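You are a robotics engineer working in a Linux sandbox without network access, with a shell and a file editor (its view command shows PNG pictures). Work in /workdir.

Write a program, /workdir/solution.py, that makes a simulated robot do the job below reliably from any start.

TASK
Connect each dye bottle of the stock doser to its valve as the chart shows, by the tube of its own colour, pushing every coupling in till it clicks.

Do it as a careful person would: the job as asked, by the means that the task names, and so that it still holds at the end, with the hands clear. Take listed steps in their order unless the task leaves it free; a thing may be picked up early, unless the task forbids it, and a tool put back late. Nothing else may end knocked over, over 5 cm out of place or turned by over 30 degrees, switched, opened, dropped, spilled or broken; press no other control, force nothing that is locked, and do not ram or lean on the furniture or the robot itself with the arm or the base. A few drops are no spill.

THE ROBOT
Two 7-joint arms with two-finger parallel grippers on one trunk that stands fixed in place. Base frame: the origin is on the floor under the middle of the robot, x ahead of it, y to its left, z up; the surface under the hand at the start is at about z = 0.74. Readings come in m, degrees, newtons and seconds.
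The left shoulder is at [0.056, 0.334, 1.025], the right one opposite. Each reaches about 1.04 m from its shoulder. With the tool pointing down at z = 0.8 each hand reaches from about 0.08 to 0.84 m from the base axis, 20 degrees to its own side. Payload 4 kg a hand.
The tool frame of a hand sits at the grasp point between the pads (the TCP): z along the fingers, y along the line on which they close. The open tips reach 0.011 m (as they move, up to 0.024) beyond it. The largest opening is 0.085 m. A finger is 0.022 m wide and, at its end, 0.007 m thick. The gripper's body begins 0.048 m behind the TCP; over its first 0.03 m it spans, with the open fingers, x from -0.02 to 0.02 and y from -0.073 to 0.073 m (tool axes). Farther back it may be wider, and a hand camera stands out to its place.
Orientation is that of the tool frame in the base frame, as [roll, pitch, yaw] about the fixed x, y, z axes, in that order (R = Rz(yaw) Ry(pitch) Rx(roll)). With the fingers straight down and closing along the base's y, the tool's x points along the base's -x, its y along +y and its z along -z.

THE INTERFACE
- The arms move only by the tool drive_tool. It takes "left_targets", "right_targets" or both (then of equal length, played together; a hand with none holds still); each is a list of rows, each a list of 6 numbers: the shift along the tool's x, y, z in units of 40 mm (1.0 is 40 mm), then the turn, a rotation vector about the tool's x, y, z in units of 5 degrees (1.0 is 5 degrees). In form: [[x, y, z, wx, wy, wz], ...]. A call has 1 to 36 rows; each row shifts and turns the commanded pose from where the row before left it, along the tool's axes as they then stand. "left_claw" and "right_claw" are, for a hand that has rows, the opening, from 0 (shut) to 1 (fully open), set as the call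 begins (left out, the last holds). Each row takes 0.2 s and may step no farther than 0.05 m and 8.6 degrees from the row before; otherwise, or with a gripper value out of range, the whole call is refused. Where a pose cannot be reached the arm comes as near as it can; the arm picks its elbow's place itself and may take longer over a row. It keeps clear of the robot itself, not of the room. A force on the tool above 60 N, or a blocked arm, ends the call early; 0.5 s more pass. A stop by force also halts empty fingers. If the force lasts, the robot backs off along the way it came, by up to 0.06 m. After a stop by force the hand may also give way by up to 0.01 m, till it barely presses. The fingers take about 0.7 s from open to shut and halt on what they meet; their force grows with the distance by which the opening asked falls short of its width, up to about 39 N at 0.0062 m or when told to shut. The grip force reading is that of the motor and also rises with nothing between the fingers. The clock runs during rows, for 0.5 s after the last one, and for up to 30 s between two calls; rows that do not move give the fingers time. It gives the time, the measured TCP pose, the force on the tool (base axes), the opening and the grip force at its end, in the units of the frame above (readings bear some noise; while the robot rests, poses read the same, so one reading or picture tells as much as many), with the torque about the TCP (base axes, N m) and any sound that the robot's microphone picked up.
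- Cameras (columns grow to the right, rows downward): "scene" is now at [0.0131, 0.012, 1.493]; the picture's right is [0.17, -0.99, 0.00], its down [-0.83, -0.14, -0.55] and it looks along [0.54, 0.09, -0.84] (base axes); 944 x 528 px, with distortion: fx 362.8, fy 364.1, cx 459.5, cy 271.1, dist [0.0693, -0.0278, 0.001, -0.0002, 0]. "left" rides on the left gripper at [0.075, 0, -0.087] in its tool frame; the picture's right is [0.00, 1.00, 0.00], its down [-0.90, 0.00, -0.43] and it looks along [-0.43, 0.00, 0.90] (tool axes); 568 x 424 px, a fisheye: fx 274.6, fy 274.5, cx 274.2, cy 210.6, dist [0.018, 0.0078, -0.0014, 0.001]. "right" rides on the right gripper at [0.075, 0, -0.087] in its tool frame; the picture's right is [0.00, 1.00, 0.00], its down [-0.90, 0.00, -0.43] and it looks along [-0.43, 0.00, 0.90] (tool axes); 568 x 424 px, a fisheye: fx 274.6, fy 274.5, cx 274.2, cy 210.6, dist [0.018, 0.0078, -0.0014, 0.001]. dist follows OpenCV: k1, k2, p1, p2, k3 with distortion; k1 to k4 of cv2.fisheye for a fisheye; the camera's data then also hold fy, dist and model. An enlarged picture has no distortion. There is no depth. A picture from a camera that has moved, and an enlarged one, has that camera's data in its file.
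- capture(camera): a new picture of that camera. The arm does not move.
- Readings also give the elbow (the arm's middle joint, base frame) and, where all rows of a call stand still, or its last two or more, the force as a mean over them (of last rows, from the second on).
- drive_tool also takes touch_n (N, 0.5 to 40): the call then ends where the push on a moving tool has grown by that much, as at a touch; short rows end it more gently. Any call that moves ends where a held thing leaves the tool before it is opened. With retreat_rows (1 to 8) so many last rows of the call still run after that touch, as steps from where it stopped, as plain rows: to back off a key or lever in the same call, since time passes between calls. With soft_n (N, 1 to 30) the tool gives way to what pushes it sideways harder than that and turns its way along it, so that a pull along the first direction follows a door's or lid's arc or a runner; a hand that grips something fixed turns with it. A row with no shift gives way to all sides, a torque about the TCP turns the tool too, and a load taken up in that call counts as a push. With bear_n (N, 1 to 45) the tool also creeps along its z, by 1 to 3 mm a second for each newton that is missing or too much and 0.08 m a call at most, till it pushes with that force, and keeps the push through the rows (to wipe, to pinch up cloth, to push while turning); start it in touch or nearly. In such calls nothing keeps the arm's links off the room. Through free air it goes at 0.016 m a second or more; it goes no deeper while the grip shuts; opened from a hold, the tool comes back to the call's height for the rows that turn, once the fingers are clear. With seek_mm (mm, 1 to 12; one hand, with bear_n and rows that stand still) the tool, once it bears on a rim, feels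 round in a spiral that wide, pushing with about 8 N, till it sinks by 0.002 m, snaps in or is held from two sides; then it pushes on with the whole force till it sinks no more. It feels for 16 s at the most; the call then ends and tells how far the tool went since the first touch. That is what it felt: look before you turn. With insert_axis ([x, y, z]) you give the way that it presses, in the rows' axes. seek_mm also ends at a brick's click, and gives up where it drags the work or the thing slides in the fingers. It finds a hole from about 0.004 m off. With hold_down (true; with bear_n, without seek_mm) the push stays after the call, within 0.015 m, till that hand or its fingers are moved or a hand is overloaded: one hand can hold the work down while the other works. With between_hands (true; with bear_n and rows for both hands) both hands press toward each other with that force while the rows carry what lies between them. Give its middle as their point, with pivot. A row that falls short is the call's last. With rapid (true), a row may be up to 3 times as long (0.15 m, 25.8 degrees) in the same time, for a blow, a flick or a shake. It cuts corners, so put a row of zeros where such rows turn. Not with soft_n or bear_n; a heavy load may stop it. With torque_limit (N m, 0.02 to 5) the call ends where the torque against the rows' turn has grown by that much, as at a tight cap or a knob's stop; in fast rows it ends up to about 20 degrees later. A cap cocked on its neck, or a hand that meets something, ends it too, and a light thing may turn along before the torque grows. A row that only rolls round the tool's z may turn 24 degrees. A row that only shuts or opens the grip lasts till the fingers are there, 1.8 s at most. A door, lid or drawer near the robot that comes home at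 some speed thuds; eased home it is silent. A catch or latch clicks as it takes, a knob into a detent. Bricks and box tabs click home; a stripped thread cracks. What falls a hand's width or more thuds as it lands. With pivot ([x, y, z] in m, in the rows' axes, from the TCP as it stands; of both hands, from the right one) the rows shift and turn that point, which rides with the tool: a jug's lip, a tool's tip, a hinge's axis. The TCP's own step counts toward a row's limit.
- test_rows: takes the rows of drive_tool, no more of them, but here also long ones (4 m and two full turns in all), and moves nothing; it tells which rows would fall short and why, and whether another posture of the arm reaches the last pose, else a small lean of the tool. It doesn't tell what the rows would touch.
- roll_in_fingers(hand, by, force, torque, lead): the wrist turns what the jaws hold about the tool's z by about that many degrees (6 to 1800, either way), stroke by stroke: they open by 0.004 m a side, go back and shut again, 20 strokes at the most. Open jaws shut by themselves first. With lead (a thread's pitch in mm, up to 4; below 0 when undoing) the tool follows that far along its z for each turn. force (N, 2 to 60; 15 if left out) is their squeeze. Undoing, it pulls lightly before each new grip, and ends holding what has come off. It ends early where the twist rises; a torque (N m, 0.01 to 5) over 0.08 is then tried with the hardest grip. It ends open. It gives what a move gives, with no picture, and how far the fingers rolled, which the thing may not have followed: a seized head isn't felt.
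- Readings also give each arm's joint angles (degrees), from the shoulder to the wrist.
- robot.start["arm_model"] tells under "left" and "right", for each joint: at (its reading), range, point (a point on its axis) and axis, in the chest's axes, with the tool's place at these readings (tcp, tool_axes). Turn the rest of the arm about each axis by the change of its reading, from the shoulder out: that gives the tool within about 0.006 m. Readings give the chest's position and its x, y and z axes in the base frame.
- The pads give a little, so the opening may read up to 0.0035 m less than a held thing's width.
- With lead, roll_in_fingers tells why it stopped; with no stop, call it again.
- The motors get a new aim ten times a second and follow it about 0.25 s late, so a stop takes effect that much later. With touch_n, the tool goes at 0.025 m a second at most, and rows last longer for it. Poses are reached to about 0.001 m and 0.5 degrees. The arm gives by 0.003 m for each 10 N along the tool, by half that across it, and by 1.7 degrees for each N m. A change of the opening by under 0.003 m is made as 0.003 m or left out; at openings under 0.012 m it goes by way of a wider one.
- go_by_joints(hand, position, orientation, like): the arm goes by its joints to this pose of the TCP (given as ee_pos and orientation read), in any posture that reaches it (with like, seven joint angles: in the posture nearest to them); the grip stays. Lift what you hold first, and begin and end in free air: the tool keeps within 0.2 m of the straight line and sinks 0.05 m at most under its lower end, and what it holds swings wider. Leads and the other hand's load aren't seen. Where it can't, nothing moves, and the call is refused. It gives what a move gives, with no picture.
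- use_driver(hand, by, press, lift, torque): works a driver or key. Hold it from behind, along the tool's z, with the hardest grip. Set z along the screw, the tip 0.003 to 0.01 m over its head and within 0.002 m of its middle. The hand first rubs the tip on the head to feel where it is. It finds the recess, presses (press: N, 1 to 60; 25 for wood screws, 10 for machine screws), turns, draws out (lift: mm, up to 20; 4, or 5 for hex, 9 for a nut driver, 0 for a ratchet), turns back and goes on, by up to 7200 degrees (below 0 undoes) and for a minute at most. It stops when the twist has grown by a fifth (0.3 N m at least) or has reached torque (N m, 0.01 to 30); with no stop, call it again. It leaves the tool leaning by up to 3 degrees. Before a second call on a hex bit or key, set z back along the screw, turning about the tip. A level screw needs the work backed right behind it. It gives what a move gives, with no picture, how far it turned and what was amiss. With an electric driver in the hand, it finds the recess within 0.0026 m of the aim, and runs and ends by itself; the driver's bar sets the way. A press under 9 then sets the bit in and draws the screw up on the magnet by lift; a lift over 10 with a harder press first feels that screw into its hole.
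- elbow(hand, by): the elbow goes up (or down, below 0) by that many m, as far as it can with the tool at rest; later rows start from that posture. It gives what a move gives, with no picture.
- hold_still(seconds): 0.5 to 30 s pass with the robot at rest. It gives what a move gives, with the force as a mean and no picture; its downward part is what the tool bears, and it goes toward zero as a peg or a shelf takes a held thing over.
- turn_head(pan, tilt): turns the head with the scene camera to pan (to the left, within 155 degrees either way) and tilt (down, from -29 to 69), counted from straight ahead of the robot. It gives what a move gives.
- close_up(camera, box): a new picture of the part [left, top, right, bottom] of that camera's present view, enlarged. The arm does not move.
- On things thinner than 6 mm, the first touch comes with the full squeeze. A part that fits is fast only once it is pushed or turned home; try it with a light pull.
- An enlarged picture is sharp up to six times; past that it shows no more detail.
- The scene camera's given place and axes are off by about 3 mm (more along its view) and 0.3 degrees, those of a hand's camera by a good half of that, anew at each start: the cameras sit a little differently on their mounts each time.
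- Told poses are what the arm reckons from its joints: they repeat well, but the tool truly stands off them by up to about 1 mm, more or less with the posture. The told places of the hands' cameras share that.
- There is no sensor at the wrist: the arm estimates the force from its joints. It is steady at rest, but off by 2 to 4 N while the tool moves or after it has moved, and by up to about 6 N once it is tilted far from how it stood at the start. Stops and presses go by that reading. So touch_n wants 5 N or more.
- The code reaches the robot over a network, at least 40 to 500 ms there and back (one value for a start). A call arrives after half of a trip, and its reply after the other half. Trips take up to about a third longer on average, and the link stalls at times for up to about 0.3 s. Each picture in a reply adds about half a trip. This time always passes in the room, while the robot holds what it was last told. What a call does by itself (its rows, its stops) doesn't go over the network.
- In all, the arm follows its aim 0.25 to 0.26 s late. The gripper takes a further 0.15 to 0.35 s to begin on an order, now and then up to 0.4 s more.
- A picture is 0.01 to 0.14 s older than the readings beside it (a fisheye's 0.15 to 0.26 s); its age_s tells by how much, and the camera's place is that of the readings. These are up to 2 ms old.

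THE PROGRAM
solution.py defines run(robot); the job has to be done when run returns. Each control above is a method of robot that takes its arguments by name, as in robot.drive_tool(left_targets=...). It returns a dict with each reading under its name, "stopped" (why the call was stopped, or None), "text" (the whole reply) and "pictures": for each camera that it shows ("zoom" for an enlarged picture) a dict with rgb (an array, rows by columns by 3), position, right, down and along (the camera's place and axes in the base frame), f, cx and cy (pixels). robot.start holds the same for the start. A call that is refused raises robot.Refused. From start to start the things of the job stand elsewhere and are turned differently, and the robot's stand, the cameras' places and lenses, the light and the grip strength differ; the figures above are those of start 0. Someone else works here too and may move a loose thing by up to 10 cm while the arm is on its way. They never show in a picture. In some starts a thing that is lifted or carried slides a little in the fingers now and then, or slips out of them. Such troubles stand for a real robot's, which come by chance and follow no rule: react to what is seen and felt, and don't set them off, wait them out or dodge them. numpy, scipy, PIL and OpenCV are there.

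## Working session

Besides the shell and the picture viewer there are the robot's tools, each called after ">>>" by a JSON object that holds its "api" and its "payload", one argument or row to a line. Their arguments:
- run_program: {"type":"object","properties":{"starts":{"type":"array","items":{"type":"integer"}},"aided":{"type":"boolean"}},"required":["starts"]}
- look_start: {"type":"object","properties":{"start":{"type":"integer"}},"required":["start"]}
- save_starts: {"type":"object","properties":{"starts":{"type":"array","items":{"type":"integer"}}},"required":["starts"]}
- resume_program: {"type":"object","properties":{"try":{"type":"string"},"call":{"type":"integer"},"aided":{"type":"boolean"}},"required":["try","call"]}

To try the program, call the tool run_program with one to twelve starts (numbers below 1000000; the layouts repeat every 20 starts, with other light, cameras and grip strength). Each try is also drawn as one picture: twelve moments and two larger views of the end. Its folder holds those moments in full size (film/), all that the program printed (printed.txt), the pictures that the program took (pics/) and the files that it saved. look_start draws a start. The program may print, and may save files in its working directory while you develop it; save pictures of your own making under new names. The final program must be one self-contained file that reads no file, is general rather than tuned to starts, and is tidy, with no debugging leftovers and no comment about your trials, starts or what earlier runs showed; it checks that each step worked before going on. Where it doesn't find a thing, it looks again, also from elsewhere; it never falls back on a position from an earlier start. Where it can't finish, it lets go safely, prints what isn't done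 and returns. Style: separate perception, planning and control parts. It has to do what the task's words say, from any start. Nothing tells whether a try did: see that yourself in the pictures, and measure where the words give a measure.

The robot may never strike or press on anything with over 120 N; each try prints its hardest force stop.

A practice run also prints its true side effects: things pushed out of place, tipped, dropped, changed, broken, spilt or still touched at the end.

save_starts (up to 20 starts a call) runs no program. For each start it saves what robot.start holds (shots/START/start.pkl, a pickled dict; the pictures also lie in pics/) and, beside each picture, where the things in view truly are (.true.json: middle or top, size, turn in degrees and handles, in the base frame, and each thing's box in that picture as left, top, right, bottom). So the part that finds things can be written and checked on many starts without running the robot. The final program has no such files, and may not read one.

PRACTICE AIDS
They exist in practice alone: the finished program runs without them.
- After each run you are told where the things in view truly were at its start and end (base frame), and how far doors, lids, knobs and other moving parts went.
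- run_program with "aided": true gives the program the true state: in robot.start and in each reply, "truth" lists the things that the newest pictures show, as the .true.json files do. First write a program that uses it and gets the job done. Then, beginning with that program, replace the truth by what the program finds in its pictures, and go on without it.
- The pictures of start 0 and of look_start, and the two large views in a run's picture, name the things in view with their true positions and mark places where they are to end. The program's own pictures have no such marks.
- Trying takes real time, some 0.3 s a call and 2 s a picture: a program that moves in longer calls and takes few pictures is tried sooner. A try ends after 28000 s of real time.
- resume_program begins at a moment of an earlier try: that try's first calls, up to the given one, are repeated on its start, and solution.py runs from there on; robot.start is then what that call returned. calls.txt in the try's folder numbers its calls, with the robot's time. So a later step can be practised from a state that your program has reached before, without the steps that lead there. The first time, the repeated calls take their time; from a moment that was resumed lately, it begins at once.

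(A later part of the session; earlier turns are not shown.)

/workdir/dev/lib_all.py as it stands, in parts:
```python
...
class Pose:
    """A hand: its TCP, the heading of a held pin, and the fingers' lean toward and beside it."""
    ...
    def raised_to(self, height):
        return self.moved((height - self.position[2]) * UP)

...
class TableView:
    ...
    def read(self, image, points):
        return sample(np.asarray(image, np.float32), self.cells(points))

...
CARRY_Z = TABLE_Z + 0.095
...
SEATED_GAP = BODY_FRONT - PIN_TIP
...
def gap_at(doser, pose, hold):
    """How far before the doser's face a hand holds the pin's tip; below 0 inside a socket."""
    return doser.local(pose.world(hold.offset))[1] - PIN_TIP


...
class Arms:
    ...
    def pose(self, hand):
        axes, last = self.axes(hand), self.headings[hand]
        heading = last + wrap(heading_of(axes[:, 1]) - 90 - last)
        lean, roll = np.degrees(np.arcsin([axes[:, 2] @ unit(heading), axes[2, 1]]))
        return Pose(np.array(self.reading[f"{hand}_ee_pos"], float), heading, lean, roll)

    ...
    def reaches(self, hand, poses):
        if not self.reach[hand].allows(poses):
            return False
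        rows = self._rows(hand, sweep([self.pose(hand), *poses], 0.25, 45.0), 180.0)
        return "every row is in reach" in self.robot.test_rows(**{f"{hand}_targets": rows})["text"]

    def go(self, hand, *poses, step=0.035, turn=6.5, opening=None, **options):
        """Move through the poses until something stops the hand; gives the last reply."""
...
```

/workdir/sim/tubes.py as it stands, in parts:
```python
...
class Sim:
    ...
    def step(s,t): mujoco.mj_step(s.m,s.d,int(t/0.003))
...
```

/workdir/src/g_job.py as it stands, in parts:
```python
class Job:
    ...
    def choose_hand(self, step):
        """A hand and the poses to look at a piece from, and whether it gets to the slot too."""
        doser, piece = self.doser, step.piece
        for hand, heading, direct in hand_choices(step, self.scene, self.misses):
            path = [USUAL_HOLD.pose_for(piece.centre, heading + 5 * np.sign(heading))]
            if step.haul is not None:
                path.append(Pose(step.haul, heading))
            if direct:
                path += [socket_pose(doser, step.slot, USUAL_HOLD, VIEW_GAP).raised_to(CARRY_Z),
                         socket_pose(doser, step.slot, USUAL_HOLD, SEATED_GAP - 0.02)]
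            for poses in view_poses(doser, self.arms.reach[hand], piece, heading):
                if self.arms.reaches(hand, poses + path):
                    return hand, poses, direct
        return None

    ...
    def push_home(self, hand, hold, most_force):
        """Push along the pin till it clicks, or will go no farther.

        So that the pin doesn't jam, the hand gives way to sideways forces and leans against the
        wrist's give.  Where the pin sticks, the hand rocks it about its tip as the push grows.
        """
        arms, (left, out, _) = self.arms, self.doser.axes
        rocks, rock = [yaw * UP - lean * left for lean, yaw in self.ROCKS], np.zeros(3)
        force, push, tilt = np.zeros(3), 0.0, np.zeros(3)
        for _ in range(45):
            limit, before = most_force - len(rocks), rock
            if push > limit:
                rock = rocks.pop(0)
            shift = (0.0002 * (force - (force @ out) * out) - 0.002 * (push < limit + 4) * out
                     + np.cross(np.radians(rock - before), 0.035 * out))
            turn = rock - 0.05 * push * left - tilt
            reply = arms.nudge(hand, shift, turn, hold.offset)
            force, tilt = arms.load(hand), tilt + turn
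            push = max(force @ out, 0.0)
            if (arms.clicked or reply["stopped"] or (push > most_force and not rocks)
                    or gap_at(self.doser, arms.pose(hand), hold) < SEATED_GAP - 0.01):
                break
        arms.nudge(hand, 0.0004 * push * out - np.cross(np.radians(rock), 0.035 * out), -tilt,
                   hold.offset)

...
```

```bash
cd /workdir; cat src/a_head.py src/d_see.py src/f_ctl.py
```

```text
"""Connect each dye bottle of the stock doser to its valve, as the chart shows.

Perception finds the doser, the chart, the couplings and the tubes in the pictures.
Planning picks grasps, places and paths.  Control moves the arms and checks each step.
Lengths are in metres, angles in degrees.
"""
from collections import Counter
from dataclasses import dataclass, replace
from functools import cached_property, partial

import cv2
import numpy as np
from scipy import ndimage
from scipy.optimize import least_squares
from scipy.spatial.transform import Rotation

UP = np.array([0.0, 0.0, 1.0])
TABLE_Z = 0.74
SIDES = {"left": 1, "right": -1}
COLOURS = ("red", "yellow", "blue", "black")

# The doser, in its own frame: to the left along its face, out from its face, up from the table.
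BOTTLE_SLOTS = (0.210, 0.158, 0.106, 0.054)
VALVE_SLOTS = (-0.0655, -0.1135, -0.1615, -0.2095)
SLOTS = BOTTLE_SLOTS + VALVE_SLOTS
SOCKET_HEIGHT = 0.033
DOSER_BOXES = (
    ((-0.030, -0.120, 0.0), (0.240, 0.0, 0.068)),
    ((0.025, -0.115, 0.0), (0.240, -0.050, 0.146)),
    ((-0.240, -0.120, 0.0), (-0.028, 0.0, 0.092)),
    ((-0.230, -0.105, 0.0), (-0.045, -0.050, 0.116)),
    ((-0.300, -0.400, 0.0), (0.300, -0.130, 0.290)),
)

# A coupling, measured along its axis from the middle of its body toward the pin.
BODY_RADIUS = 0.0085
FERRULE_RADIUS = 0.004
PIN_RADIUS = 0.003
FERRULE_END = -0.0215
BODY_REAR = -0.0135
BODY_FRONT = 0.0165
PIN_TIP = 0.0445
TUBE_RADIUS = 0.0025
TUBE_LENGTH = 0.53

# The gripper, in its tool frame, at narrow openings.
FULL_OPENING = 0.085
USUAL_OPENING = 0.030
FINGER_TIP = 0.024
PAD_HALF_WIDTH = 0.011
PAD_THICKNESS = 0.0075
BACKING_THICKNESS = 0.014
BACKING_SETBACK = 0.006


class Trouble(Exception):
    """A step did not work out."""


def unit(heading):
    """The level unit vector of a heading."""
    angle = np.radians(heading)
    return np.stack([np.cos(angle), np.sin(angle), np.zeros_like(angle)], -1)


def direction(heading, dip):
    """The unit vector of a heading that dips below the level."""
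    angle = np.radians(dip)[..., None]
    return np.cos(angle) * unit(heading) - np.sin(angle) * UP


def wrap(angle):
    return (angle + 180.0) % 360.0 - 180.0


def heading_of(vector):
    return float(np.degrees(np.arctan2(vector[1], vector[0])))


def level_distance(one, other):
    return np.linalg.norm(np.asarray(one)[..., :2] - np.asarray(other)[..., :2], axis=-1)


def grid(*axes):
    """All combinations of the given values, one in each row."""
    return np.stack(np.meshgrid(*axes, indexing="ij"), -1).reshape(-1, len(axes))


def span(low, high, step):
    return np.linspace(low, high, int(round((high - low) / step)) + 1)


def ramp(value, low, high):
    return np.clip((value - low) / (high - low), 0, 1).astype(np.float32)


def climb(score, start, steps, rounds=4):
    """Maximise a vectorised score on ever finer grids round the best point so far."""
    best, steps = np.array(start, float), np.array(steps, float)
    offsets = grid(*[np.arange(-2.0, 3.0) if step else [0.0] for step in steps])
    for _ in range(rounds):
        trials = best + offsets * steps
        values = score(trials)
        best, steps = trials[np.argmax(values)], steps / 2
    return best, float(values.max())


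@dataclass(frozen=True)
class Pose:
    """A hand: its TCP, the heading of a held pin, and the fingers' lean toward and beside it."""
    position: np.ndarray
    heading: float
    lean: float = 0.0
    roll: float = 0.0

    @property
    def angles(self):
        return np.array([self.heading, self.lean, self.roll])

    @cached_property
    def axes(self):
        turn = Rotation.from_euler("yxz", (-self.lean, self.roll, self.heading), degrees=True)
        return turn.as_matrix() * (-1, 1, -1)

    def world(self, local):
        return self.position + np.asarray(local) @ self.axes.T

    def local(self, world):
        return (np.asarray(world) - self.position) @ self.axes

    def moved(self, by):
        return replace(self, position=self.position + by)

    def raised_to(self, height):
        return self.moved((height - self.position[2]) * UP)

    def backed_off(self, distance):
        return self.moved(-distance * self.axes[:, 2])


@dataclass(frozen=True)
class Hold:
    """How a coupling sits in a hand: its middle in the tool frame, and the lean that levels it."""
    offset: np.ndarray
    lean: float

    def pose_for(self, centre, heading):
        """The hand's pose that puts the coupling level at this place."""
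        pose = Pose(np.asarray(centre), heading, self.lean)
        return pose.moved(-pose.axes @ self.offset)

    def corrected(self, ahead, dip):
        """The hold of a coupling that lies farther ahead, and whose pin dips more."""
        shift = Pose(np.zeros(3), 0.0, self.lean).local((ahead, 0.0, 0.0))
        return Hold(self.offset + shift, self.lean + dip)


def camera_aside(picture, pose):
    """How far beside its told place a hand camera stands, from the symmetry of the fingers."""
    step = 0.0002
    across, along = span(-0.045, 0.045, step), span(-0.004, FINGER_TIP, step)
    patch = picture.colours(pose.world(grid([PAD_HALF_WIDTH], across, along)))
    patch = np.log(patch.max(-1) + 10).reshape(len(across), -1)
    slope = np.clip(ndimage.gaussian_filter(patch, 1.5, order=(1, 0)), -0.05, 0.05)
    middle, reach = len(across) // 2, int(0.038 / step)
    shifts = np.arange(-30, 31)
    windows = [slope[middle + shift - reach:middle + shift + reach + 1] for shift in shifts]
    return -step * shifts[np.argmin([(window * window[::-1]).sum() for window in windows])]


def read_hold(picture, pose, hold, colour):
    """How far a held coupling lies ahead of where it is thought to be, and how far its pin dips.

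    Three edges cross its middle line: tube to ferrule, ferrule to body, and body to pin.
    The play of the camera's mount shows as a small shift with an opposite dip; that is taken off.
    The dip is rather told too large, since a pin goes in more easily from above than from below.
    """
    edges = np.array([(-0.022, TUBE_RADIUS), (-0.014, FERRULE_RADIUS), (0.0132, 0.0075)])
    level = Rotation.from_euler("y", -hold.lean, degrees=True).as_matrix() * (-1, 1, -1)

    def points(along, aside, up):
        return pose.world(hold.offset + np.stack([along, aside, up], -1) @ level)

    line = picture.project(points(*grid(span(-0.045, 0.045, 0.0001), span(-0.0012, 0.0012, 0.0004),
                                        [0.005]).T)).reshape(-1, 7, 2)
    rgb = np.log(sample(deepened(picture.rgb), line).mean(1) + 12)
    grey = rgb.min(-1) - (colour != "black") * rgb.max(-1)
    slope = ndimage.gaussian_filter1d(grey, 4, order=1) * 10
    ahead, dip = grid(span(-0.012, 0.012, 0.0002), np.radians(span(-24, 24, 1))).T[..., None]
    along = ahead + edges[:, 0] * np.cos(dip) + edges[:, 1] * np.sin(dip)
    up = edges[:, 1] * np.cos(dip) - edges[:, 0] * np.sin(dip)
    steps = np.interp(picture.project(points(along, 0 * up, up))[..., 1], line[:, 3, 1], slope)
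    best = np.argmax(np.tanh(steps * (1, -1, 1) / 0.6).sum(1))
    ahead, dip = ahead[best, 0], np.degrees(dip[best, 0])
    play = np.clip(ahead, -0.004, 0.004)
    return ahead - 0.75 * play, 0.85 * (dip + 500 * play) + 1.2


# ----------------------------------------------------------------------------------------------
# Control
# ----------------------------------------------------------------------------------------------

class Arms:
    """Moves the hands along poses, and keeps the latest readings."""

    def __init__(self, robot):
        self.robot, self.reading = robot, robot.start
        self.headings = dict.fromkeys(SIDES, 0.0)
        self.reach = {hand: Reach(robot.start, hand) for hand in SIDES}
        self.free_force, self.clicked = np.zeros(3), False

    def note(self, reading):
        self.reading = reading
        self.clicked |= any(sound in reading["text"] for sound in ("snap", "click"))
        return reading

    def axes(self, hand):
        return Rotation.from_euler("xyz", self.reading[f"{hand}_orientation"],
                                   degrees=True).as_matrix()

    def pose(self, hand):
        axes, last = self.axes(hand), self.headings[hand]
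        heading = last + wrap(heading_of(axes[:, 1]) - 90 - last)
        lean, roll = np.degrees(np.arcsin([axes[:, 2] @ unit(heading), axes[2, 1]]))
        return Pose(np.array(self.reading[f"{hand}_ee_pos"], float), heading, lean, roll)

    def width(self, hand):
        return self.reading[f"{hand}_width"]

    def holds(self, hand):
        return self.reading[f"{hand}_grip_force"] > 8 and self.width(hand) > 0.002

    def tare(self, hand):
        """Count the hand's load, and listen for a click, from here on."""
        self.free_force, self.clicked = np.array(self.reading[f"{hand}_contact_force"]), False

    def load(self, hand):
        return self.reading[f"{hand}_contact_force"] - self.free_force

    def _rows(self, hand, path, most_turn=8.0):
        position, axes, rows = self.pose(hand).position, self.axes(hand), []
        for pose in path:
            turn = Rotation.from_matrix(axes.T @ pose.axes).as_rotvec(degrees=True)
            parts = int(np.linalg.norm(turn) / most_turn) + 1
            rows.append(np.r_[(pose.position - position) @ axes / 0.04, turn / parts / 5].tolist())
            rows += [[0.0, 0.0, 0.0, *rows[-1][3:]]] * (parts - 1)
            position, axes = pose.position, pose.axes
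        return rows

    def drive(self, hand, rows, opening=None, **options):
        if opening is not None:
            options[f"{hand}_claw"] = float(opening / FULL_OPENING)
        return self.note(self.robot.drive_tool(**{f"{hand}_targets": rows}, **options))

    def rest(self):
        self.note(self.robot.hold_still(seconds=0.5))

    def reaches(self, hand, poses):
        if not self.reach[hand].allows(poses):
            return False
        rows = self._rows(hand, sweep([self.pose(hand), *poses], 0.25, 45.0), 180.0)
        return "every row is in reach" in self.robot.test_rows(**{f"{hand}_targets": rows})["text"]

    def go(self, hand, *poses, step=0.035, turn=6.5, opening=None, **options):
        """Move through the poses until something stops the hand; gives the last reply."""
        path = sweep([self.pose(hand), *poses], step, turn)
        for first in range(0, len(path), 24):
            part = path[first:first + 24]
            reply = self.drive(hand, self._rows(hand, part)[:36], opening, **options)
            self.headings[hand] = (self.headings[hand] + part[-1].heading) / 2
            self.headings[hand] = self.pose(hand).heading
            if reply["stopped"] or np.linalg.norm(self.pose(hand).position
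                                                  - part[-1].position) > 0.012:
                break
        return reply

    def move(self, hand, *poses, **options):
        """Move through the poses in free air, and check that the hand arrived."""
        for path in (poses, poses[-1:]):
            stopped = self.go(hand, *path, **options)["stopped"]
            if stopped:
                raise Trouble(f"the {hand} arm was stopped: {stopped}")
            now = self.pose(hand)
            if (np.linalg.norm(now.position - poses[-1].position) < 0.002
                    and abs(now.heading - poses[-1].heading) < 1.0):
                return
        if np.linalg.norm(now.position - poses[-1].position) > 0.008:
            raise Trouble(f"the {hand} hand did not reach its goal")

    def grip(self, hand, opening):
        self.drive(hand, [[0.0] * 6] * 2, opening)

    def nudge(self, hand, shift, turn, pivot):
        """Shift the commanded pose by one short row, and turn it about a point of the tool."""
        row = np.array([shift / 0.04, turn / 5]) @ self.axes(hand)
        return self.drive(hand, [row.ravel().tolist()], pivot=[float(value) for value in pivot])

    def feel_for_hole(self, hand, way):
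        self.drive(hand, [[0.0] * 6], bear_n=10, seek_mm=6,
                   insert_axis=(way @ self.axes(hand)).tolist())

    def bear_down(self, hand, force):
        """Press down on what the hand touches, and keep pressing while the other hand works."""
        self.drive(hand, [[0.0] * 6] * 6, bear_n=force, hold_down=True,
                   insert_axis=(-UP @ self.axes(hand)).tolist())

    def settle(self, hand):
        """Bring a hand that is high in free air to its waiting place, with the elbow out."""
        goal = parking(hand)
        orientation = Rotation.from_matrix(goal.axes).as_euler("xyz", degrees=True)
        self.note(self.robot.go_by_joints(hand=hand, position=goal.position.tolist(),
                                          orientation=orientation.tolist(), like=PARKED_JOINTS))
        self.headings[hand] = goal.heading

    def park(self, hand, **options):
        """Lift a hand and take it to its waiting place; False if something stops it."""
        pose, goal = self.pose(hand), parking(hand)
        raised = pose.raised_to(max(pose.position[2], HOVER_Z))
        back = unit(heading_of(goal.position - raised.position))
        if self.go(hand, raised, raised.moved(0.04 * back + 0.06 * UP), goal, **options)["stopped"]:
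            return False
        if (np.abs(np.subtract(self.reading[f"{hand}_joint angles"], PARKED_JOINTS)).max() > 60
                or level_distance(self.pose(hand).position, goal.position) > 0.02):
            self.settle(hand)
        return True


class Eyes:
    """Takes pictures, and corrects the cameras' told places."""

    def __init__(self, robot, arms):
        self.robot, self.arms = robot, arms
        self.offsets = {camera: np.zeros(3) for camera in ("scene", *SIDES)}
        self.standoffs = dict.fromkeys(self.offsets, 0.0)
        self.overview = None

    def _picture(self, camera, data):
        axes = np.eye(3) if camera == "scene" else self.arms.axes(camera)
        return Picture(data, axes @ self.offsets[camera])

    def look(self, camera):
        self.arms.rest()
        picture = self._picture(camera, self.robot.capture(camera=camera)["pictures"][camera])
        picture.position -= self.standoffs[camera] * picture.axes[:, 2]
        return picture

    def zoom(self, camera, box):
        reply = self.robot.close_up(camera=camera, box=box)
        return self._picture(camera, reply["pictures"]["zoom"])

    def turn_head(self, pan, tilt):
        self.arms.note(self.robot.turn_head(pan=pan, tilt=tilt))
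        self.overview = self.look("scene")

    def zoom_scene(self, points):
        return self.zoom("scene", self.overview.box(points))

    def zoom_fingers(self, hand, box=(194, 200, 354, 360)):
        """A picture along the fingers, by which the hand's camera is also centred anew."""
        self.arms.rest()
        picture, pose = self.zoom(hand, list(box)), self.arms.pose(hand)
        aside = camera_aside(picture, pose)
        self.offsets[hand][1] += aside
        picture.position += aside * pose.axes[:, 1]
        return picture
```

```bash
cd /workdir; cat src/e_plan.py
```

```text
# ----------------------------------------------------------------------------------------------
# Planning
# ----------------------------------------------------------------------------------------------

HOVER_Z = TABLE_Z + 0.125
CARRY_Z = TABLE_Z + 0.095
DRAG_Z = TABLE_Z + 0.045
APPROACH = 0.04
VIEW_GAP = 0.028
AIM_GAP = 0.010
ENTERED_GAP = -0.012
SEATED_GAP = BODY_FRONT - PIN_TIP
MOST_SETBACKS = 12
PARKED_JOINTS = [-62.0, 30.0, -70.0, 98.0, 28.0, 76.0, 125.0]
USUAL_HOLD = Hold(np.array([0.0, 0.0, FINGER_TIP - 0.0055]), 12.0)
REAR_HOLD = USUAL_HOLD.corrected(0.004, 0.0)

FINGERS = np.concatenate([grid([-x, 0.0, x], span(-y, y, 0.012), [z]) for x, y, z in (
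    (0.011, 0.021, 0.024), (0.011, 0.027, 0.017), (0.011, 0.030, 0.0), (0.016, 0.042, -0.024),
    (0.020, 0.050, -0.044), (0.020, 0.062, -0.060), (0.020, 0.070, -0.076))])
WRIST = np.concatenate([0.045 * unit(np.arange(0.0, 360.0, 30.0)) + z * UP
                        for z in (-0.076, -0.11, -0.15, -0.2, -0.25)])
CAMERA = np.r_[grid([0.055, 0.10], [-0.02, 0.0, 0.02], [-0.068, -0.115]),
               grid([0.08], [-0.048, 0.0, 0.048], [-0.15, -0.19])]
GRIPPER = np.concatenate([FINGERS, WRIST, CAMERA])


def parking(hand):
    """Where a hand waits, out of the head camera's view of the work."""
    return Pose(np.array([0.40, 0.48 * SIDES[hand], 1.02]), 45.0 * SIDES[hand])


def lookout(hand, doser):
    """Where a hand's camera looks over its own side of the table."""
    return Pose(doser.world((0.04 + 0.14 * SIDES[hand], 0.16, 0.23)), doser.heading)


class Reach:
    """Where an arm gets to with its elbow still bent; a stretched arm may get stuck."""
    MARGIN = 0.016

    def __init__(self, start, hand):
        model = start["arm_model"][hand]
        joints = np.array(model["point"])
        shoulder, elbow, wrist = joints[[1, 3, 5]]
        self.shoulder = start["chest position"] + shoulder @ np.array(start["chest axes"])
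        self.length = np.linalg.norm(elbow - shoulder) + np.linalg.norm(wrist - elbow)
        self.hand_length = np.linalg.norm(model["tcp"] - wrist)

    def allows(self, poses):
        return all(np.linalg.norm(pose.backed_off(self.hand_length).position - self.shoulder)
                   < self.length - self.MARGIN for pose in poses)


def sweep(poses, step, turn):
    """Evenly spaced poses that lead from the first pose through all the others."""
    path = []
    for start, end in zip(poses, poses[1:]):
        shift, swing = end.position - start.position, end.angles - start.angles
        count = int(max(np.linalg.norm(shift) / step, np.linalg.norm(swing) / turn)) + 1
        path += [Pose(start.position + shift * share, *(start.angles + swing * share))
                 for share in np.arange(1, count + 1) / count]
    return path


def clear_of(doser, plugged, poses, margin=0.005):
    """Whether the gripper keeps off the doser and the plugged couplings along these poses."""
    local = doser.local(np.concatenate([pose.world(GRIPPER)
                                        for pose in poses[:1] + sweep(poses, 0.01, 6.0)]))
    return not any(((local + margin > low) & (local - margin < high)).all(1).any()
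                   for low, high in (*DOSER_BOXES, *map(plug_box, plugged)))


def view_poses(doser, reach, piece, heading):
    """Sets of three poses from which a hand's camera sees a piece from different sides."""
    for back, lean in ((0.0, 0.0), (0.025, 8.0), (0.05, 15.0)):
        for height in HOVER_Z + span(0.0, 0.06, 0.02):
            poses = [Pose(piece.at(ahead - back, aside), heading, lean).raised_to(height)
                     for ahead, aside in ((0.0, 0.06), (0.07, 0.0), (0.0, -0.06))]
            if reach.allows(poses) and clear_of(doser, (), poses):
                yield poses
                break


def holding_poses(doser, plugged, slot):
    """Poses in which the other hand's shut fingers stand on the doser, well beside a socket."""
    side = np.sign(slot)
    for apart, lean in grid((0.17, 0.19, 0.21, 0.23), (15.0, 25.0)):
        place = slot - side * apart
        top = next(high[2] for low, high in DOSER_BOXES if low[0] <= place <= high[0])
        pose = Pose(doser.world((place, -0.02, top)), doser.heading, lean, side * lean)
        if clear_of(doser, plugged, [pose.backed_off(FINGER_TIP + 0.02)]):
            yield pose.backed_off(FINGER_TIP)


def opening_pose(doser, pose):
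    """Where a hand that draws back from a pose first has room to open wide."""
    poses = pose.backed_off(0.015), pose.backed_off(APPROACH)
    return next((lifted for lifted in poses if clear_of(
        doser, (), [lifted.moved(aside * pose.axes[:, 1]) for aside in (-0.035, 0.035)], 0.0)),
        poses[-1].raised_to(max(poses[-1].position[2], HOVER_Z)))


@dataclass(frozen=True)
class Handle:
    """A round piece that the fingers can shut on, with the leans to try and what it costs."""
    piece: Piece
    radius: float
    leans: tuple
    cost: float


@dataclass(frozen=True)
class Grasp:
    """Where and how wide the fingers go down on a handle."""
    handle: Handle
    pose: Pose
    opening: float
    cost: float

    def path(self, height):
        ready = self.pose.backed_off(APPROACH)
        return [ready.raised_to(max(height, ready.position[2])), ready, self.pose]


def hold_at(pose, piece):
    """How a piece sits in a hand that has shut on it at this pose."""
    return Hold(pose.local(piece.centre) * (1, 0, 1), pose.lean + piece.dip)


def pluggable(hold, slack=0.0):
    """Whether a coupling held so can be pushed home before the hand meets the doser."""
    return (-0.003 - slack < -hold.offset[0] < 0.007 + slack and 5 - 1500 * slack < hold.lean < 35
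            and hold.offset[2] < FINGER_TIP - 0.0024 + slack)


def tube_handles(pieces):
    return [Handle(piece, TUBE_RADIUS, (0.0,), 0.6) for piece in pieces]


def coupling_handles(coupling, close):
    """The body, the pin, and the tube just behind the coupling."""
    behind = coupling.part(-0.045)
    return ([Handle(coupling.part(along), BODY_RADIUS, (12.0, 7.0, 0.0), 40 * abs(along))
             for along in (0.0, -0.003, -0.006, 0.002, 0.008, -0.011)]
            + [Handle(coupling.part(along), PIN_RADIUS, (0.0,), 0.0) for along in (0.031, 0.036)]
            + tube_handles(piece for piece in close.pieces_like(behind, 0.01)
                           if piece.centre[2] < behind.centre[2] + 0.01))


def finger_room(pose, side, radius, beads):
    """How far beside a handle one finger best goes down, and what that costs; None if nowhere."""
    rooms = np.array([0.005, 0.0035, 0.0025, 0.0015])
    reach = np.array([(PAD_HALF_WIDTH, PAD_THICKNESS, FINGER_TIP),
                      (PAD_HALF_WIDTH, BACKING_THICKNESS, FINGER_TIP - BACKING_SETBACK)])
    corners = reach + (radius + rooms)[:, None, None] * (0, 1, 0)
    drops = -pose.axes[2] * (np.sign(-pose.axes[2, 0]), side, 1)
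    lowest = pose.position[2] - (corners @ drops).max(1) - TABLE_Z
    if lowest.max() < 0.0004:
        return None
    local = pose.local(beads) * (1, side, 1)
    local = np.r_[local[local[:, 1] > 0], np.ones((3, 3))]
    beyond = np.c_[np.abs(local[:, 0]), local[:, 1:]] - corners[:, :, None]
    apart = np.linalg.norm(np.maximum(beyond, 0), axis=-1) + np.minimum(beyond.max(-1), 0)
    clearance = np.partition(apart.min(1), 2)[:, 2] - TUBE_RADIUS
    costs = (0.4 * ramp(clearance, 0.003, 0.0) + 4 * ramp(clearance, 0.0, -0.005)
             + 0.5 * ramp(rooms, 0.005, 0.001) ** 2 + np.where(lowest < 0.0004, np.inf, 0))
    return rooms[np.argmin(costs)], costs.min()


def grasps_on(handle, heading, beads, coupling):
    """The ways to take a handle; those that serve to plug its coupling in cost less."""
    piece, grasps = handle.piece, []
    heading += wrap(piece.heading - heading)
    for lean, roll, depth in grid(handle.leans, (0, -12, 12, -22, 22),
                                  (0.0068, 0.0055, 0.004, 0.003, 0.002, 0.001)):
        pose = Pose(piece.centre, heading, lean - piece.dip, roll).backed_off(FINGER_TIP - depth)
        fingers = [finger_room(pose, side, handle.radius, beads) for side in (1, -1)]
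        if None in fingers:
            continue
        (left, left_cost), (right, right_cost) = fingers
        plugs = handle.radius == BODY_RADIUS and pluggable(hold_at(pose, coupling))
        cost = (handle.cost + left_cost + right_cost + abs(roll) / 30 + 1.5 * (not plugs)
                + 0.7 * ramp(depth, 0.0056, 0.001) ** 2 + 0.01 * abs(lean - handle.leans[0]))
        grasps.append(Grasp(handle, pose.moved((left - right) / 2 * pose.axes[:, 1]),
                            max(2 * handle.radius + left + right, 0.012), cost))
    return grasps


def ranked_grasps(close, handles, heading, failed, coupling=None):
    """All grasps on the handles, best first; those near the `failed` places fall behind."""
    grasps = []
    for handle in handles:
        centre, own = handle.piece.centre, None if handle.radius == TUBE_RADIUS else coupling
        again = sum(level_distance(centre, place) < 0.012 for place in failed)
        grasps += grasps_on(replace(handle, cost=handle.cost + 2 * again), heading,
                            close.beads(handle.piece, own), coupling)
    return sorted(grasps, key=lambda grasp: grasp.cost)


def socket_pose(doser, slot, hold, gap):
    """The hand's pose that holds the pin's tip this far before a socket."""
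    return hold.pose_for(doser.socket(slot, PIN_TIP + gap), doser.heading)


def gap_at(doser, pose, hold):
    """How far before the doser's face a hand holds the pin's tip; below 0 inside a socket."""
    return doser.local(pose.world(hold.offset))[1] - PIN_TIP


def carry_path(doser, plugged, start, end):
    """A path over the table between two low poses that keeps off the doser, or None."""
    low = level_distance(start.position, end.position) < 0.07 and end.position[2] < DRAG_Z
    height = DRAG_Z if low else CARRY_Z
    lifted, above = start.raised_to(max(height, start.position[2])), end.raised_to(height)
    for out in (0.0, 0.04, 0.08):
        via = [lifted.moved(out * doser.axes[1]), above.moved(out * doser.axes[1])] if out else []
        if clear_of(doser, plugged, [lifted, *via, above, end]):
            return [lifted, *via, above, end]
    return None


def hop(start, end):
    """A path that steps over any tube before a socket, which a level one would push along."""
    return [start.moved(0.03 * UP), end.moved(0.03 * UP), end]


@dataclass(frozen=True)
class Step:
    """A coupling to plug into a slot, or, with no slot, a piece to lay down near a goal.

    `slack` is the length of tube from the piece to the `anchor`, an end that is to stay put.
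    `haul` is a point that the piece is first lifted to.
    """
    piece: Piece
    goal: np.ndarray
    key: tuple
    anchor: Coupling
    slack: float = TUBE_LENGTH
    slot: float = None
    haul: np.ndarray = None


def hand_choices(step, scene, misses):
    """Ways to begin a step, best first: a hand, its heading, and whether it goes on to the slot.

    While its other end lies loose, a coupling is rather passed on to the other hand than turned
    the long way round, which would unroll the tube's bend and sweep that end off the table.
    """
    toward, choices = (step.piece.centre + step.goal)[1], []
    for hand, side in SIDES.items():
        for heading in wrap(step.piece.heading) + np.array([-360.0, 0.0, 360.0]):
            if not -120 < side * heading < 310:
                continue
            cost = (abs(heading) + 150 * (side * toward < 0) + 400 * misses[step.key, hand]
                    + 1000 * (abs(heading) > 190 and step.anchor in scene.loose))
            choices.append((cost + 500, hand, heading, False))
            if step.slot:
                choices.append((cost, hand, heading, True))
    return [choice[1:] for choice in sorted(choices)]


def open_piece(scene, doser, table, end, along):
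    """A piece of an end's tube that the fingers get at, about so far from the end; and how far."""
    view, trace = scene.view, scene.traces[end]
    points, ways = trace[2:-2], trace[:-4] - trace[4:]
    lengths = 0.005 * np.arange(2, len(trace) - 2)
    taken = view.tubes(()) & (view.blurred(view.dyes[end.colour], 0.001) < 0.2)
    for coupling in scene.loose:
        taken |= coupling.covers(view.points, 0.0)
    room = view.read(view.room(taken), points)
    costs = (np.abs(lengths - along) + 0.2 * ramp(room, 0.018, 0.004)
             + ramp(doser.local(points)[:, 1], 0.08, 0.04)
             + ramp(table.depth(points), -0.025, -0.07))
    best = np.argmin(costs)
    askew = wrap(2 * (heading_of(ways[best]) - doser.heading)) / 2
    return Piece(end.colour, points[best], doser.heading + askew), lengths[best]


def open_table(doser, end, along):
    """A free part of the table to take a piece to, so that an end so far behind it follows."""
    places = doser.world([(VALVE_SLOTS[-1] - 0.06, 0.2, 0.0), (BOTTLE_SLOTS[1], 0.22, 0.0)])
    return min(places, key=lambda place: abs(level_distance(place, end) - along - 0.14))


def draw_step(scene, doser, table, end, key, setbacks):
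    """Draw an end that can't be taken into the open, by its tube."""
    piece, along = open_piece(scene, doser, table, end, 0.04 + 0.02 * setbacks[key])
    partner = scene.partner(end)
    goal = (open_table(doser, end.centre, along) if partner in scene.plugged.values() else
            piece.centre + 0.1 * unit(heading_of(doser.world((0.0, 0.19, 0.0)) - piece.centre)))
    return Step(piece, goal, key, partner, TUBE_LENGTH - along)


def fetch_step(scene, doser, table, end, key, setbacks):
    """Fetch a tube's far end into the open, by what shows of the tube from this end.

    An end that hangs over the table's edge is hauled up, as high as the tube allows.
    """
    trace = scene.traces[end]
    piece, along = open_piece(scene, doser, table, end,
                              0.005 * len(trace) - 0.06 - 0.015 * setbacks[key])
    step = Step(piece, open_table(doser, trace[-1], TUBE_LENGTH - along), key, end, along + 0.03)
    if end in scene.loose or table.depth(trace[-1]) > -0.04:
        return step
    haul = doser.local(end.centre)[0], 0.08, 0.95 * level_distance(piece.centre, end.centre)
    return replace(step, goal=doser.world((VALVE_SLOTS[-1] - 0.1, 0.07, 0.0)),
                   haul=doser.world(haul))


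def first_slot(scene, doser, end, free):
    """The nearer socket for an end; but the valve, if the way there would shove the other end.

    A tube that is pulled by its bend pushes its other end on, and the table ends near the bottles.
    """
    slot = min(free, key=lambda slot: level_distance(doser.socket(slot), end.centre))
    bend = scene.traces[end][:50][-1]
    pull = level_distance(bend, doser.socket(slot, BODY_FRONT)) - level_distance(bend, end.centre)
    return min(free) if pull > 0.02 else slot


def next_steps(scene, doser, table, links, setbacks):
    """What can be done next, best first; a step falls behind by its setbacks, and is then dropped.

    Short links come first, so that later tubes pass round them.  An end that has to wait is first
    moved away from the sockets.
    """
    steps = []
    for turn, colour in enumerate(sorted(links, key=lambda key: links[key][0] - links[key][1])):
        free = [slot for slot in links[colour] if slot not in scene.plugged]
        loose = sorted((end for end in scene.loose if end.colour == colour),
                       key=lambda end: doser.local(end.centre)[1])
        for index, end in enumerate(loose):
            key, rank, partner = (colour, len(free), index), 4 * turn + index, scene.partner(end)
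            left, out, _ = doser.local(end.centre)
            if steps and out < 0.08 and abs(left) < 0.27:
                goal = doser.world((left, 0.15, 0.0))
                steps.append((3.5, Step(end, goal, (*key, "clear"), partner)))
            slot = first_slot(scene, doser, end, free)
            steps.append((rank, Step(end, doser.socket(slot), (*key, "plug"), partner, slot=slot)))
            if len(scene.traces[end]) > 8:
                step = draw_step(scene, doser, table, end, (*key, "draw"), setbacks)
                steps.append((rank + 2.6, step))
        for end in scene.ends(colour):
            lost = scene.partner(end) is None
            if len(scene.traces[end]) > 8 and (lost or loose and end not in loose):
                step = fetch_step(scene, doser, table, end, (colour, "fetch"), setbacks)
                steps.append((4 * turn + (1.0 if lost or step.haul is not None else 5.0), step))
    steps.sort(key=lambda item: item[0] + setbacks[item[1].key])
    return [step for _, step in steps if setbacks[step.key] < MOST_SETBACKS]


def resting_places(step, scene, doser, table, near, headings):
    """Places where a step's piece can be laid down with room for the fingers, best first."""
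    view, piece = scene.view, step.piece
    taken = view.tubes(scene.loose) | ~view.valid
    for point in scene.traces.get(piece, np.zeros((0, 3)))[:24]:
        taken &= level_distance(view.points, point) > 0.005
    for other in scene.loose:
        if other is not piece:
            taken |= other.covers(view.points, 0.0) | (
                level_distance(view.points, other.at(0.033)) < 0.007)
    room = view.room(taken)
    spots = doser.world(grid(span(-0.4, 0.34, 0.006), span(0.07, 0.45, 0.006), [BODY_RADIUS]))
    inside = table.depth(spots)
    spots, inside = spots[inside > 0], inside[inside > 0]
    places = []
    for heading in headings:
        def room_at(*alongs):
            return np.min([view.read(room, spots + along * unit(heading)) for along in alongs], 0)

        costs = (level_distance(spots, near) + 0.03 * ramp(inside, 0.03, 0.0)
                 + 0.5 * np.maximum((near - spots) @ unit(heading), 0)
                 + 0.1 * ramp(doser.local(spots)[:, 1], 0.11, 0.07)
                 + 0.06 * ramp(room_at(-0.008, 0.008), 0.036, 0.022)
                 + 0.3 * ramp(room_at(-0.008, 0.008), 0.024, 0.008)
                 + 0.03 * ramp(room_at(-0.03, 0.025, 0.04), 0.015, 0.003))
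        if step.anchor:
            costs += 10 * np.maximum(
                level_distance(spots, step.anchor.centre) - 0.85 * step.slack, 0)
        places += [(cost, Piece(piece.colour, spot, heading)) for cost, spot in zip(costs, spots)]
    return [place for _, place in sorted(places, key=lambda item: item[0])]
```

```bash
cd /workdir; cp -r src dev/src_027; python - <<'E'
import re
p='src/g_job.py'; s=open(p).read()
s=s.replace("""            if step.haul is not None:
                path.append(Pose(step.haul, heading))
""","")
s=s.replace("""        if step.haul is not None:
            self.arms.go(hand, grasp.pose.raised_to(CARRY_Z),
                         replace(grasp.pose, position=step.haul), touch_n=self.SNAG_FORCE)
""","""        if step.haul is not None:
            path = [grasp.pose.raised_to(CARRY_Z), replace(grasp.pose, position=step.haul)]
            if self.arms.reaches(hand, path):
                self.arms.go(hand, *path, touch_n=self.SNAG_FORCE)
""")
s=s.replace("""        force, push, tilt = np.zeros(3), 0.0, np.zeros(3)
        for _ in range(45):""","""        force, push, tilt = np.zeros(3), 0.0, np.zeros(3)
        deepest = min(SEATED_GAP - 0.01, gap_at(self.doser, arms.pose(hand), hold) - 0.015)
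        for _ in range(45):""")
s=s.replace("or gap_at(self.doser, arms.pose(hand), hold) < SEATED_GAP - 0.01):","or gap_at(self.doser, arms.pose(hand), hold) < deepest):")
open(p,'w').write(s)
p='src/d_see.py'; s=open(p).read()
s=s.replace("return ahead - 0.75 * play, 0.85 * (dip + 500 * play) + 1.2","return ahead - 0.75 * play, np.clip(0.85 * (dip + 500 * play) + 1.2, -9, 9)")
open(p,'w').write(s)
E
diff -r dev/src_027 src; cat dev/debug_tail.py | head -150; tail -5 /tmp/s2/log.txt; wc -l /tmp/s2/log.txt
```

```text
diff -r dev/src_027/d_see.py src/d_see.py
39c39
<     return ahead - 0.75 * play, 0.85 * (dip + 500 * play) + 1.2
---
>     return ahead - 0.75 * play, np.clip(0.85 * (dip + 500 * play) + 1.2, -9, 9)
diff -r dev/src_027/g_job.py src/g_job.py
159,160d158
<             if step.haul is not None:
<                 path.append(Pose(step.haul, heading))
200,201c198,200
<             self.arms.go(hand, grasp.pose.raised_to(CARRY_Z),
<                          replace(grasp.pose, position=step.haul), touch_n=self.SNAG_FORCE)
---
>             path = [grasp.pose.raised_to(CARRY_Z), replace(grasp.pose, position=step.haul)]
>             if self.arms.reaches(hand, path):
>                 self.arms.go(hand, *path, touch_n=self.SNAG_FORCE)
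323a323
>         deepest = min(SEATED_GAP - 0.01, gap_at(self.doser, arms.pose(hand), hold) - 0.015)
335c335
<                     or gap_at(self.doser, arms.pose(hand), hold) < SEATED_GAP - 0.01):
---
>                     or gap_at(self.doser, arms.pose(hand), hold) < deepest):


# ---------------- development only ----------------
import pickle as _pk, traceback as _tb, time as _time
_LOG = []
class _Proxy:
    def __init__(s, robot):
        s._r = robot; s.start = robot.start; s.Refused = robot.Refused; s.n = 0; s.truth = []; s._d = None
    def __getattr__(s, name):
        def call(**kw):
            try:
                r = getattr(s._r, name)(**kw)
            except s.Refused as e:
                _LOG.append((name, kw, e.args)); print('REFUSED', name, e); raise
            s.n += 1
            q = {k: v for k, v in r.items() if k != 'pictures'}
            q['pictures'] = {c: {k: v for k, v in p.items() if k != 'rgb'} for c, p in (r.get('pictures') or {}).items()}
            _LOG.append((name, kw, q))
            if r.get('truth'):
                s.truth = r['truth']
                for t in s.truth:
                    if t['name'] == 'stock doser' and (t['centre'], t['yaw']) != getattr(s, '_d', None):
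                        s._d = t['centre'], t['yaw']; _note(f'  #{s.n} doser truth {s._d}')
            if name in ('drive_tool', 'go_by_joints'):
                ex = [l for l in r['text'].split('\n') if not l.startswith(('left', 'right', 'chest', 'head', 'time'))]
                if ex or r['stopped']: _note(f'  #{s.n} t={r["time_s"]} {r["stopped"]} {ex}')
            return r
        return call
_NOTES = []
def _note(t): _NOTES.append(t)
def _fmt(x):
    if isinstance(x, Piece): return f'{x.colour}({x.centre[0]:.3f},{x.centre[1]:.3f},{x.centre[2]:.4f},{x.heading:.0f},{x.dip:.0f},s{getattr(x,"score",0):.2f})'
    if isinstance(x, Grasp): return f'G(r{x.handle.radius*1e3:.1f},d{(FINGER_TIP-x.pose.local(x.handle.piece.centre)[2])*1e3:.1f},l{x.pose.lean:.0f},r{x.pose.roll:.0f},o{x.opening*1e3:.0f},c{x.cost:.2f})'
    if isinstance(x, Hold): return f'H({x.offset[0]*1e3:.1f},{x.offset[2]*1e3:.1f},{x.lean:.1f})'
    if isinstance(x, Pose): return f'P({x.position[0]:.4f},{x.position[1]:.4f},{x.position[2]:.4f},{x.heading:.1f},{x.lean:.1f})'
    if isinstance(x, list) and x and isinstance(x[0], Grasp): return f'{len(x)}x' + _fmt(x[0])
    if isinstance(x, (list, tuple)): return '[' + ' '.join(map(_fmt, x)) + ']'
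    if isinstance(x, Picture): return 'pic'
    if isinstance(x, CloseView): return 'close'
    if isinstance(x, Step): return f'<{x.key[-1]} {_fmt(x.piece)} {x.slot}>'
    if isinstance(x, Doser): return f'D({x.x:.4f},{x.y:.4f},{x.heading:.2f})'
    if isinstance(x, np.ndarray): return str(np.round(x, 4))
    if isinstance(x, float): return f'{x:.4g}'
    return str(x)
def _trace(cls, name, after=None):
    f = getattr(cls, name)
    def g(self, *a, **k):
        n0 = _P.n
        if name in ('do', 'press_home'):
            _STATES[n0] = dict(doser=(self.doser.x, self.doser.y, self.doser.heading), links=self.links, plugged=dict(self.plugged), unseated=dict(self.unseated), table=np.array([self.table.low, self.table.high]), offsets={k: v.copy() for k, v in self.eyes.offsets.items()}, setbacks=Counter(self.setbacks), failed=list(self.failed_grasps))
        try:
            r = f(self, *a, **k)
        except Trouble as e:
            _note(f'#{n0}-{_P.n} {name}{_fmt(a)} TROUBLE {e} ' + (after(self, a, None) if after else '')); raise
        _note(f'#{n0}-{_P.n} {name}{_fmt(a)} -> {_fmt(r)} ' + (after(self, a, r) if after else ''))
        return r
    setattr(cls, name, g)
_STATES = {}
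def _err(c):
    T = [t for t in _P.truth if t['name'] == c.colour + ' coupling']
    if not T: return ''
    t = min(T, key=lambda t: level_distance(t['centre'], c.at(0.0115))); e = (c.at(0.0115) - t['centre']) * 1e3
    return f'err({e@unit(c.heading):.1f},{e@unit(c.heading+90):.1f},{e[2]:.1f},tilt{t["tilt"]:.0f},dip{c.dip:.0f})'
def _hand(self, a, r):
    h = a[0]; R = self.arms.reading
    return f'{_fmt(self.arms.pose(h))} w{R[h+"_width"]} g{R[h+"_grip_force"]} F{R[h+"_contact_force"]} t{R["time_s"]}'
def _holderr(self, a, r):
    if not r: return ''
    P = self.arms.pose(a[0]); f = lambda H: _err(Piece(a[2], P.world(H.offset), P.heading, H.lean - P.lean))
    return f'geo {f(a[1])} new {f(r[1])} read {_fmt(read_hold(r[0], P, a[1], a[2]))}'
def _pushes(self, a, r):
    out = []; u = unit(self.doser.heading)
    for n, kw, q in _LOG[::-1]:
        if 'pivot' not in kw: break
        out.append(-(np.array(q[a[0] + '_contact_force']) - self.arms.free_force) @ u)
    return f'n{len(out)} peak{max(out):.0f} gap{1e3*gap_at(self.doser, self.arms.pose(a[0]), a[1]):.1f} {"click" if self.arms.clicked else "NOCLICK"}'
for _n, _a in dict(
        find_doser=lambda s, a, r: _fmt(s.doser),
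        measure_doser=lambda s, a, r: _fmt(s.doser) + _fmt(list(s.eyes.offsets.values())) + str([(t["centre"], t["yaw"]) for t in _P.truth if t["name"] == "stock doser"]),
        survey=lambda s, a, r: f'plugged {sorted(s.scene.plugged)} ' + ' '.join(_fmt(c) + f'L{len(s.scene.traces[c])}' for c in s.scene.loose) if s.scene else '',
        choose_grasp=None, check_hold=_holderr, push_home=_pushes, do=None, look_closely=lambda s, a, r: f'sink {r.sink*1e3:.1f} standoff {s.eyes.standoffs[a[0]]*1e3:.1f}' if r else '', comes_out=_hand,
        choose_hand=None, pick=lambda s, a, r: _hand(s, a, r) + ' ' + _err(a[1].handle.piece), carry=_hand, lay_down=_hand, plug_in=_hand, enter=_hand, leave_in=_hand, withdraw=_hand, hold_doser=_hand, press_home=None, let_go=_hand).items():
    if hasattr(Job, _n): _trace(Job, _n, _a)
_run = run
def run(robot):
    global _P
    _P = _Proxy(robot); t = _time.process_time()
    try:
        _run(_P)
    except Exception:
        _tb.print_exc(); print('CRASH')
    finally:
        _note(f'cpu {_time.process_time()-t:.0f}')
        if type(robot).__name__ != 'Replay':
            _pk.dump(({k: v for k, v in robot.start.items() if k != 'pictures'}, _LOG), open('log.pkl', 'wb'))
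            _pk.dump(_STATES, open('states.pkl', 'wb'))
            open('notes.txt', 'w').write('\n'.join(_NOTES) + '\n')
3 3 .B.. V0:.... V0s:.... V1:.... V2:.... V4:.... V6:.... V7:.... V8:.... V9:....
4 3 .... V0:.... V0s:.... V1:.... V2:.... V4:.... V6:.... V7:.... V8:.... V9:....
5 3 .... V0:..c. V0s:..c. V1:..c. V2:c.c. V4:c... V6:.c.. V7:.c.. V8:.c.. V9:.c..
6 3 ..c. V0:..c. V0s:..B. V1:..c. V2:cBc. V4:ccB. V6:.cB. V7:.c.c V8:.c.. V9:.c.c
7 3 ..c. V0:c... V0s:c... V1:c.c. V2:..c. V4:.c.. V6:c... V7:c... V8:cc.. V9:cc..
48 /tmp/s2/log.txt
```

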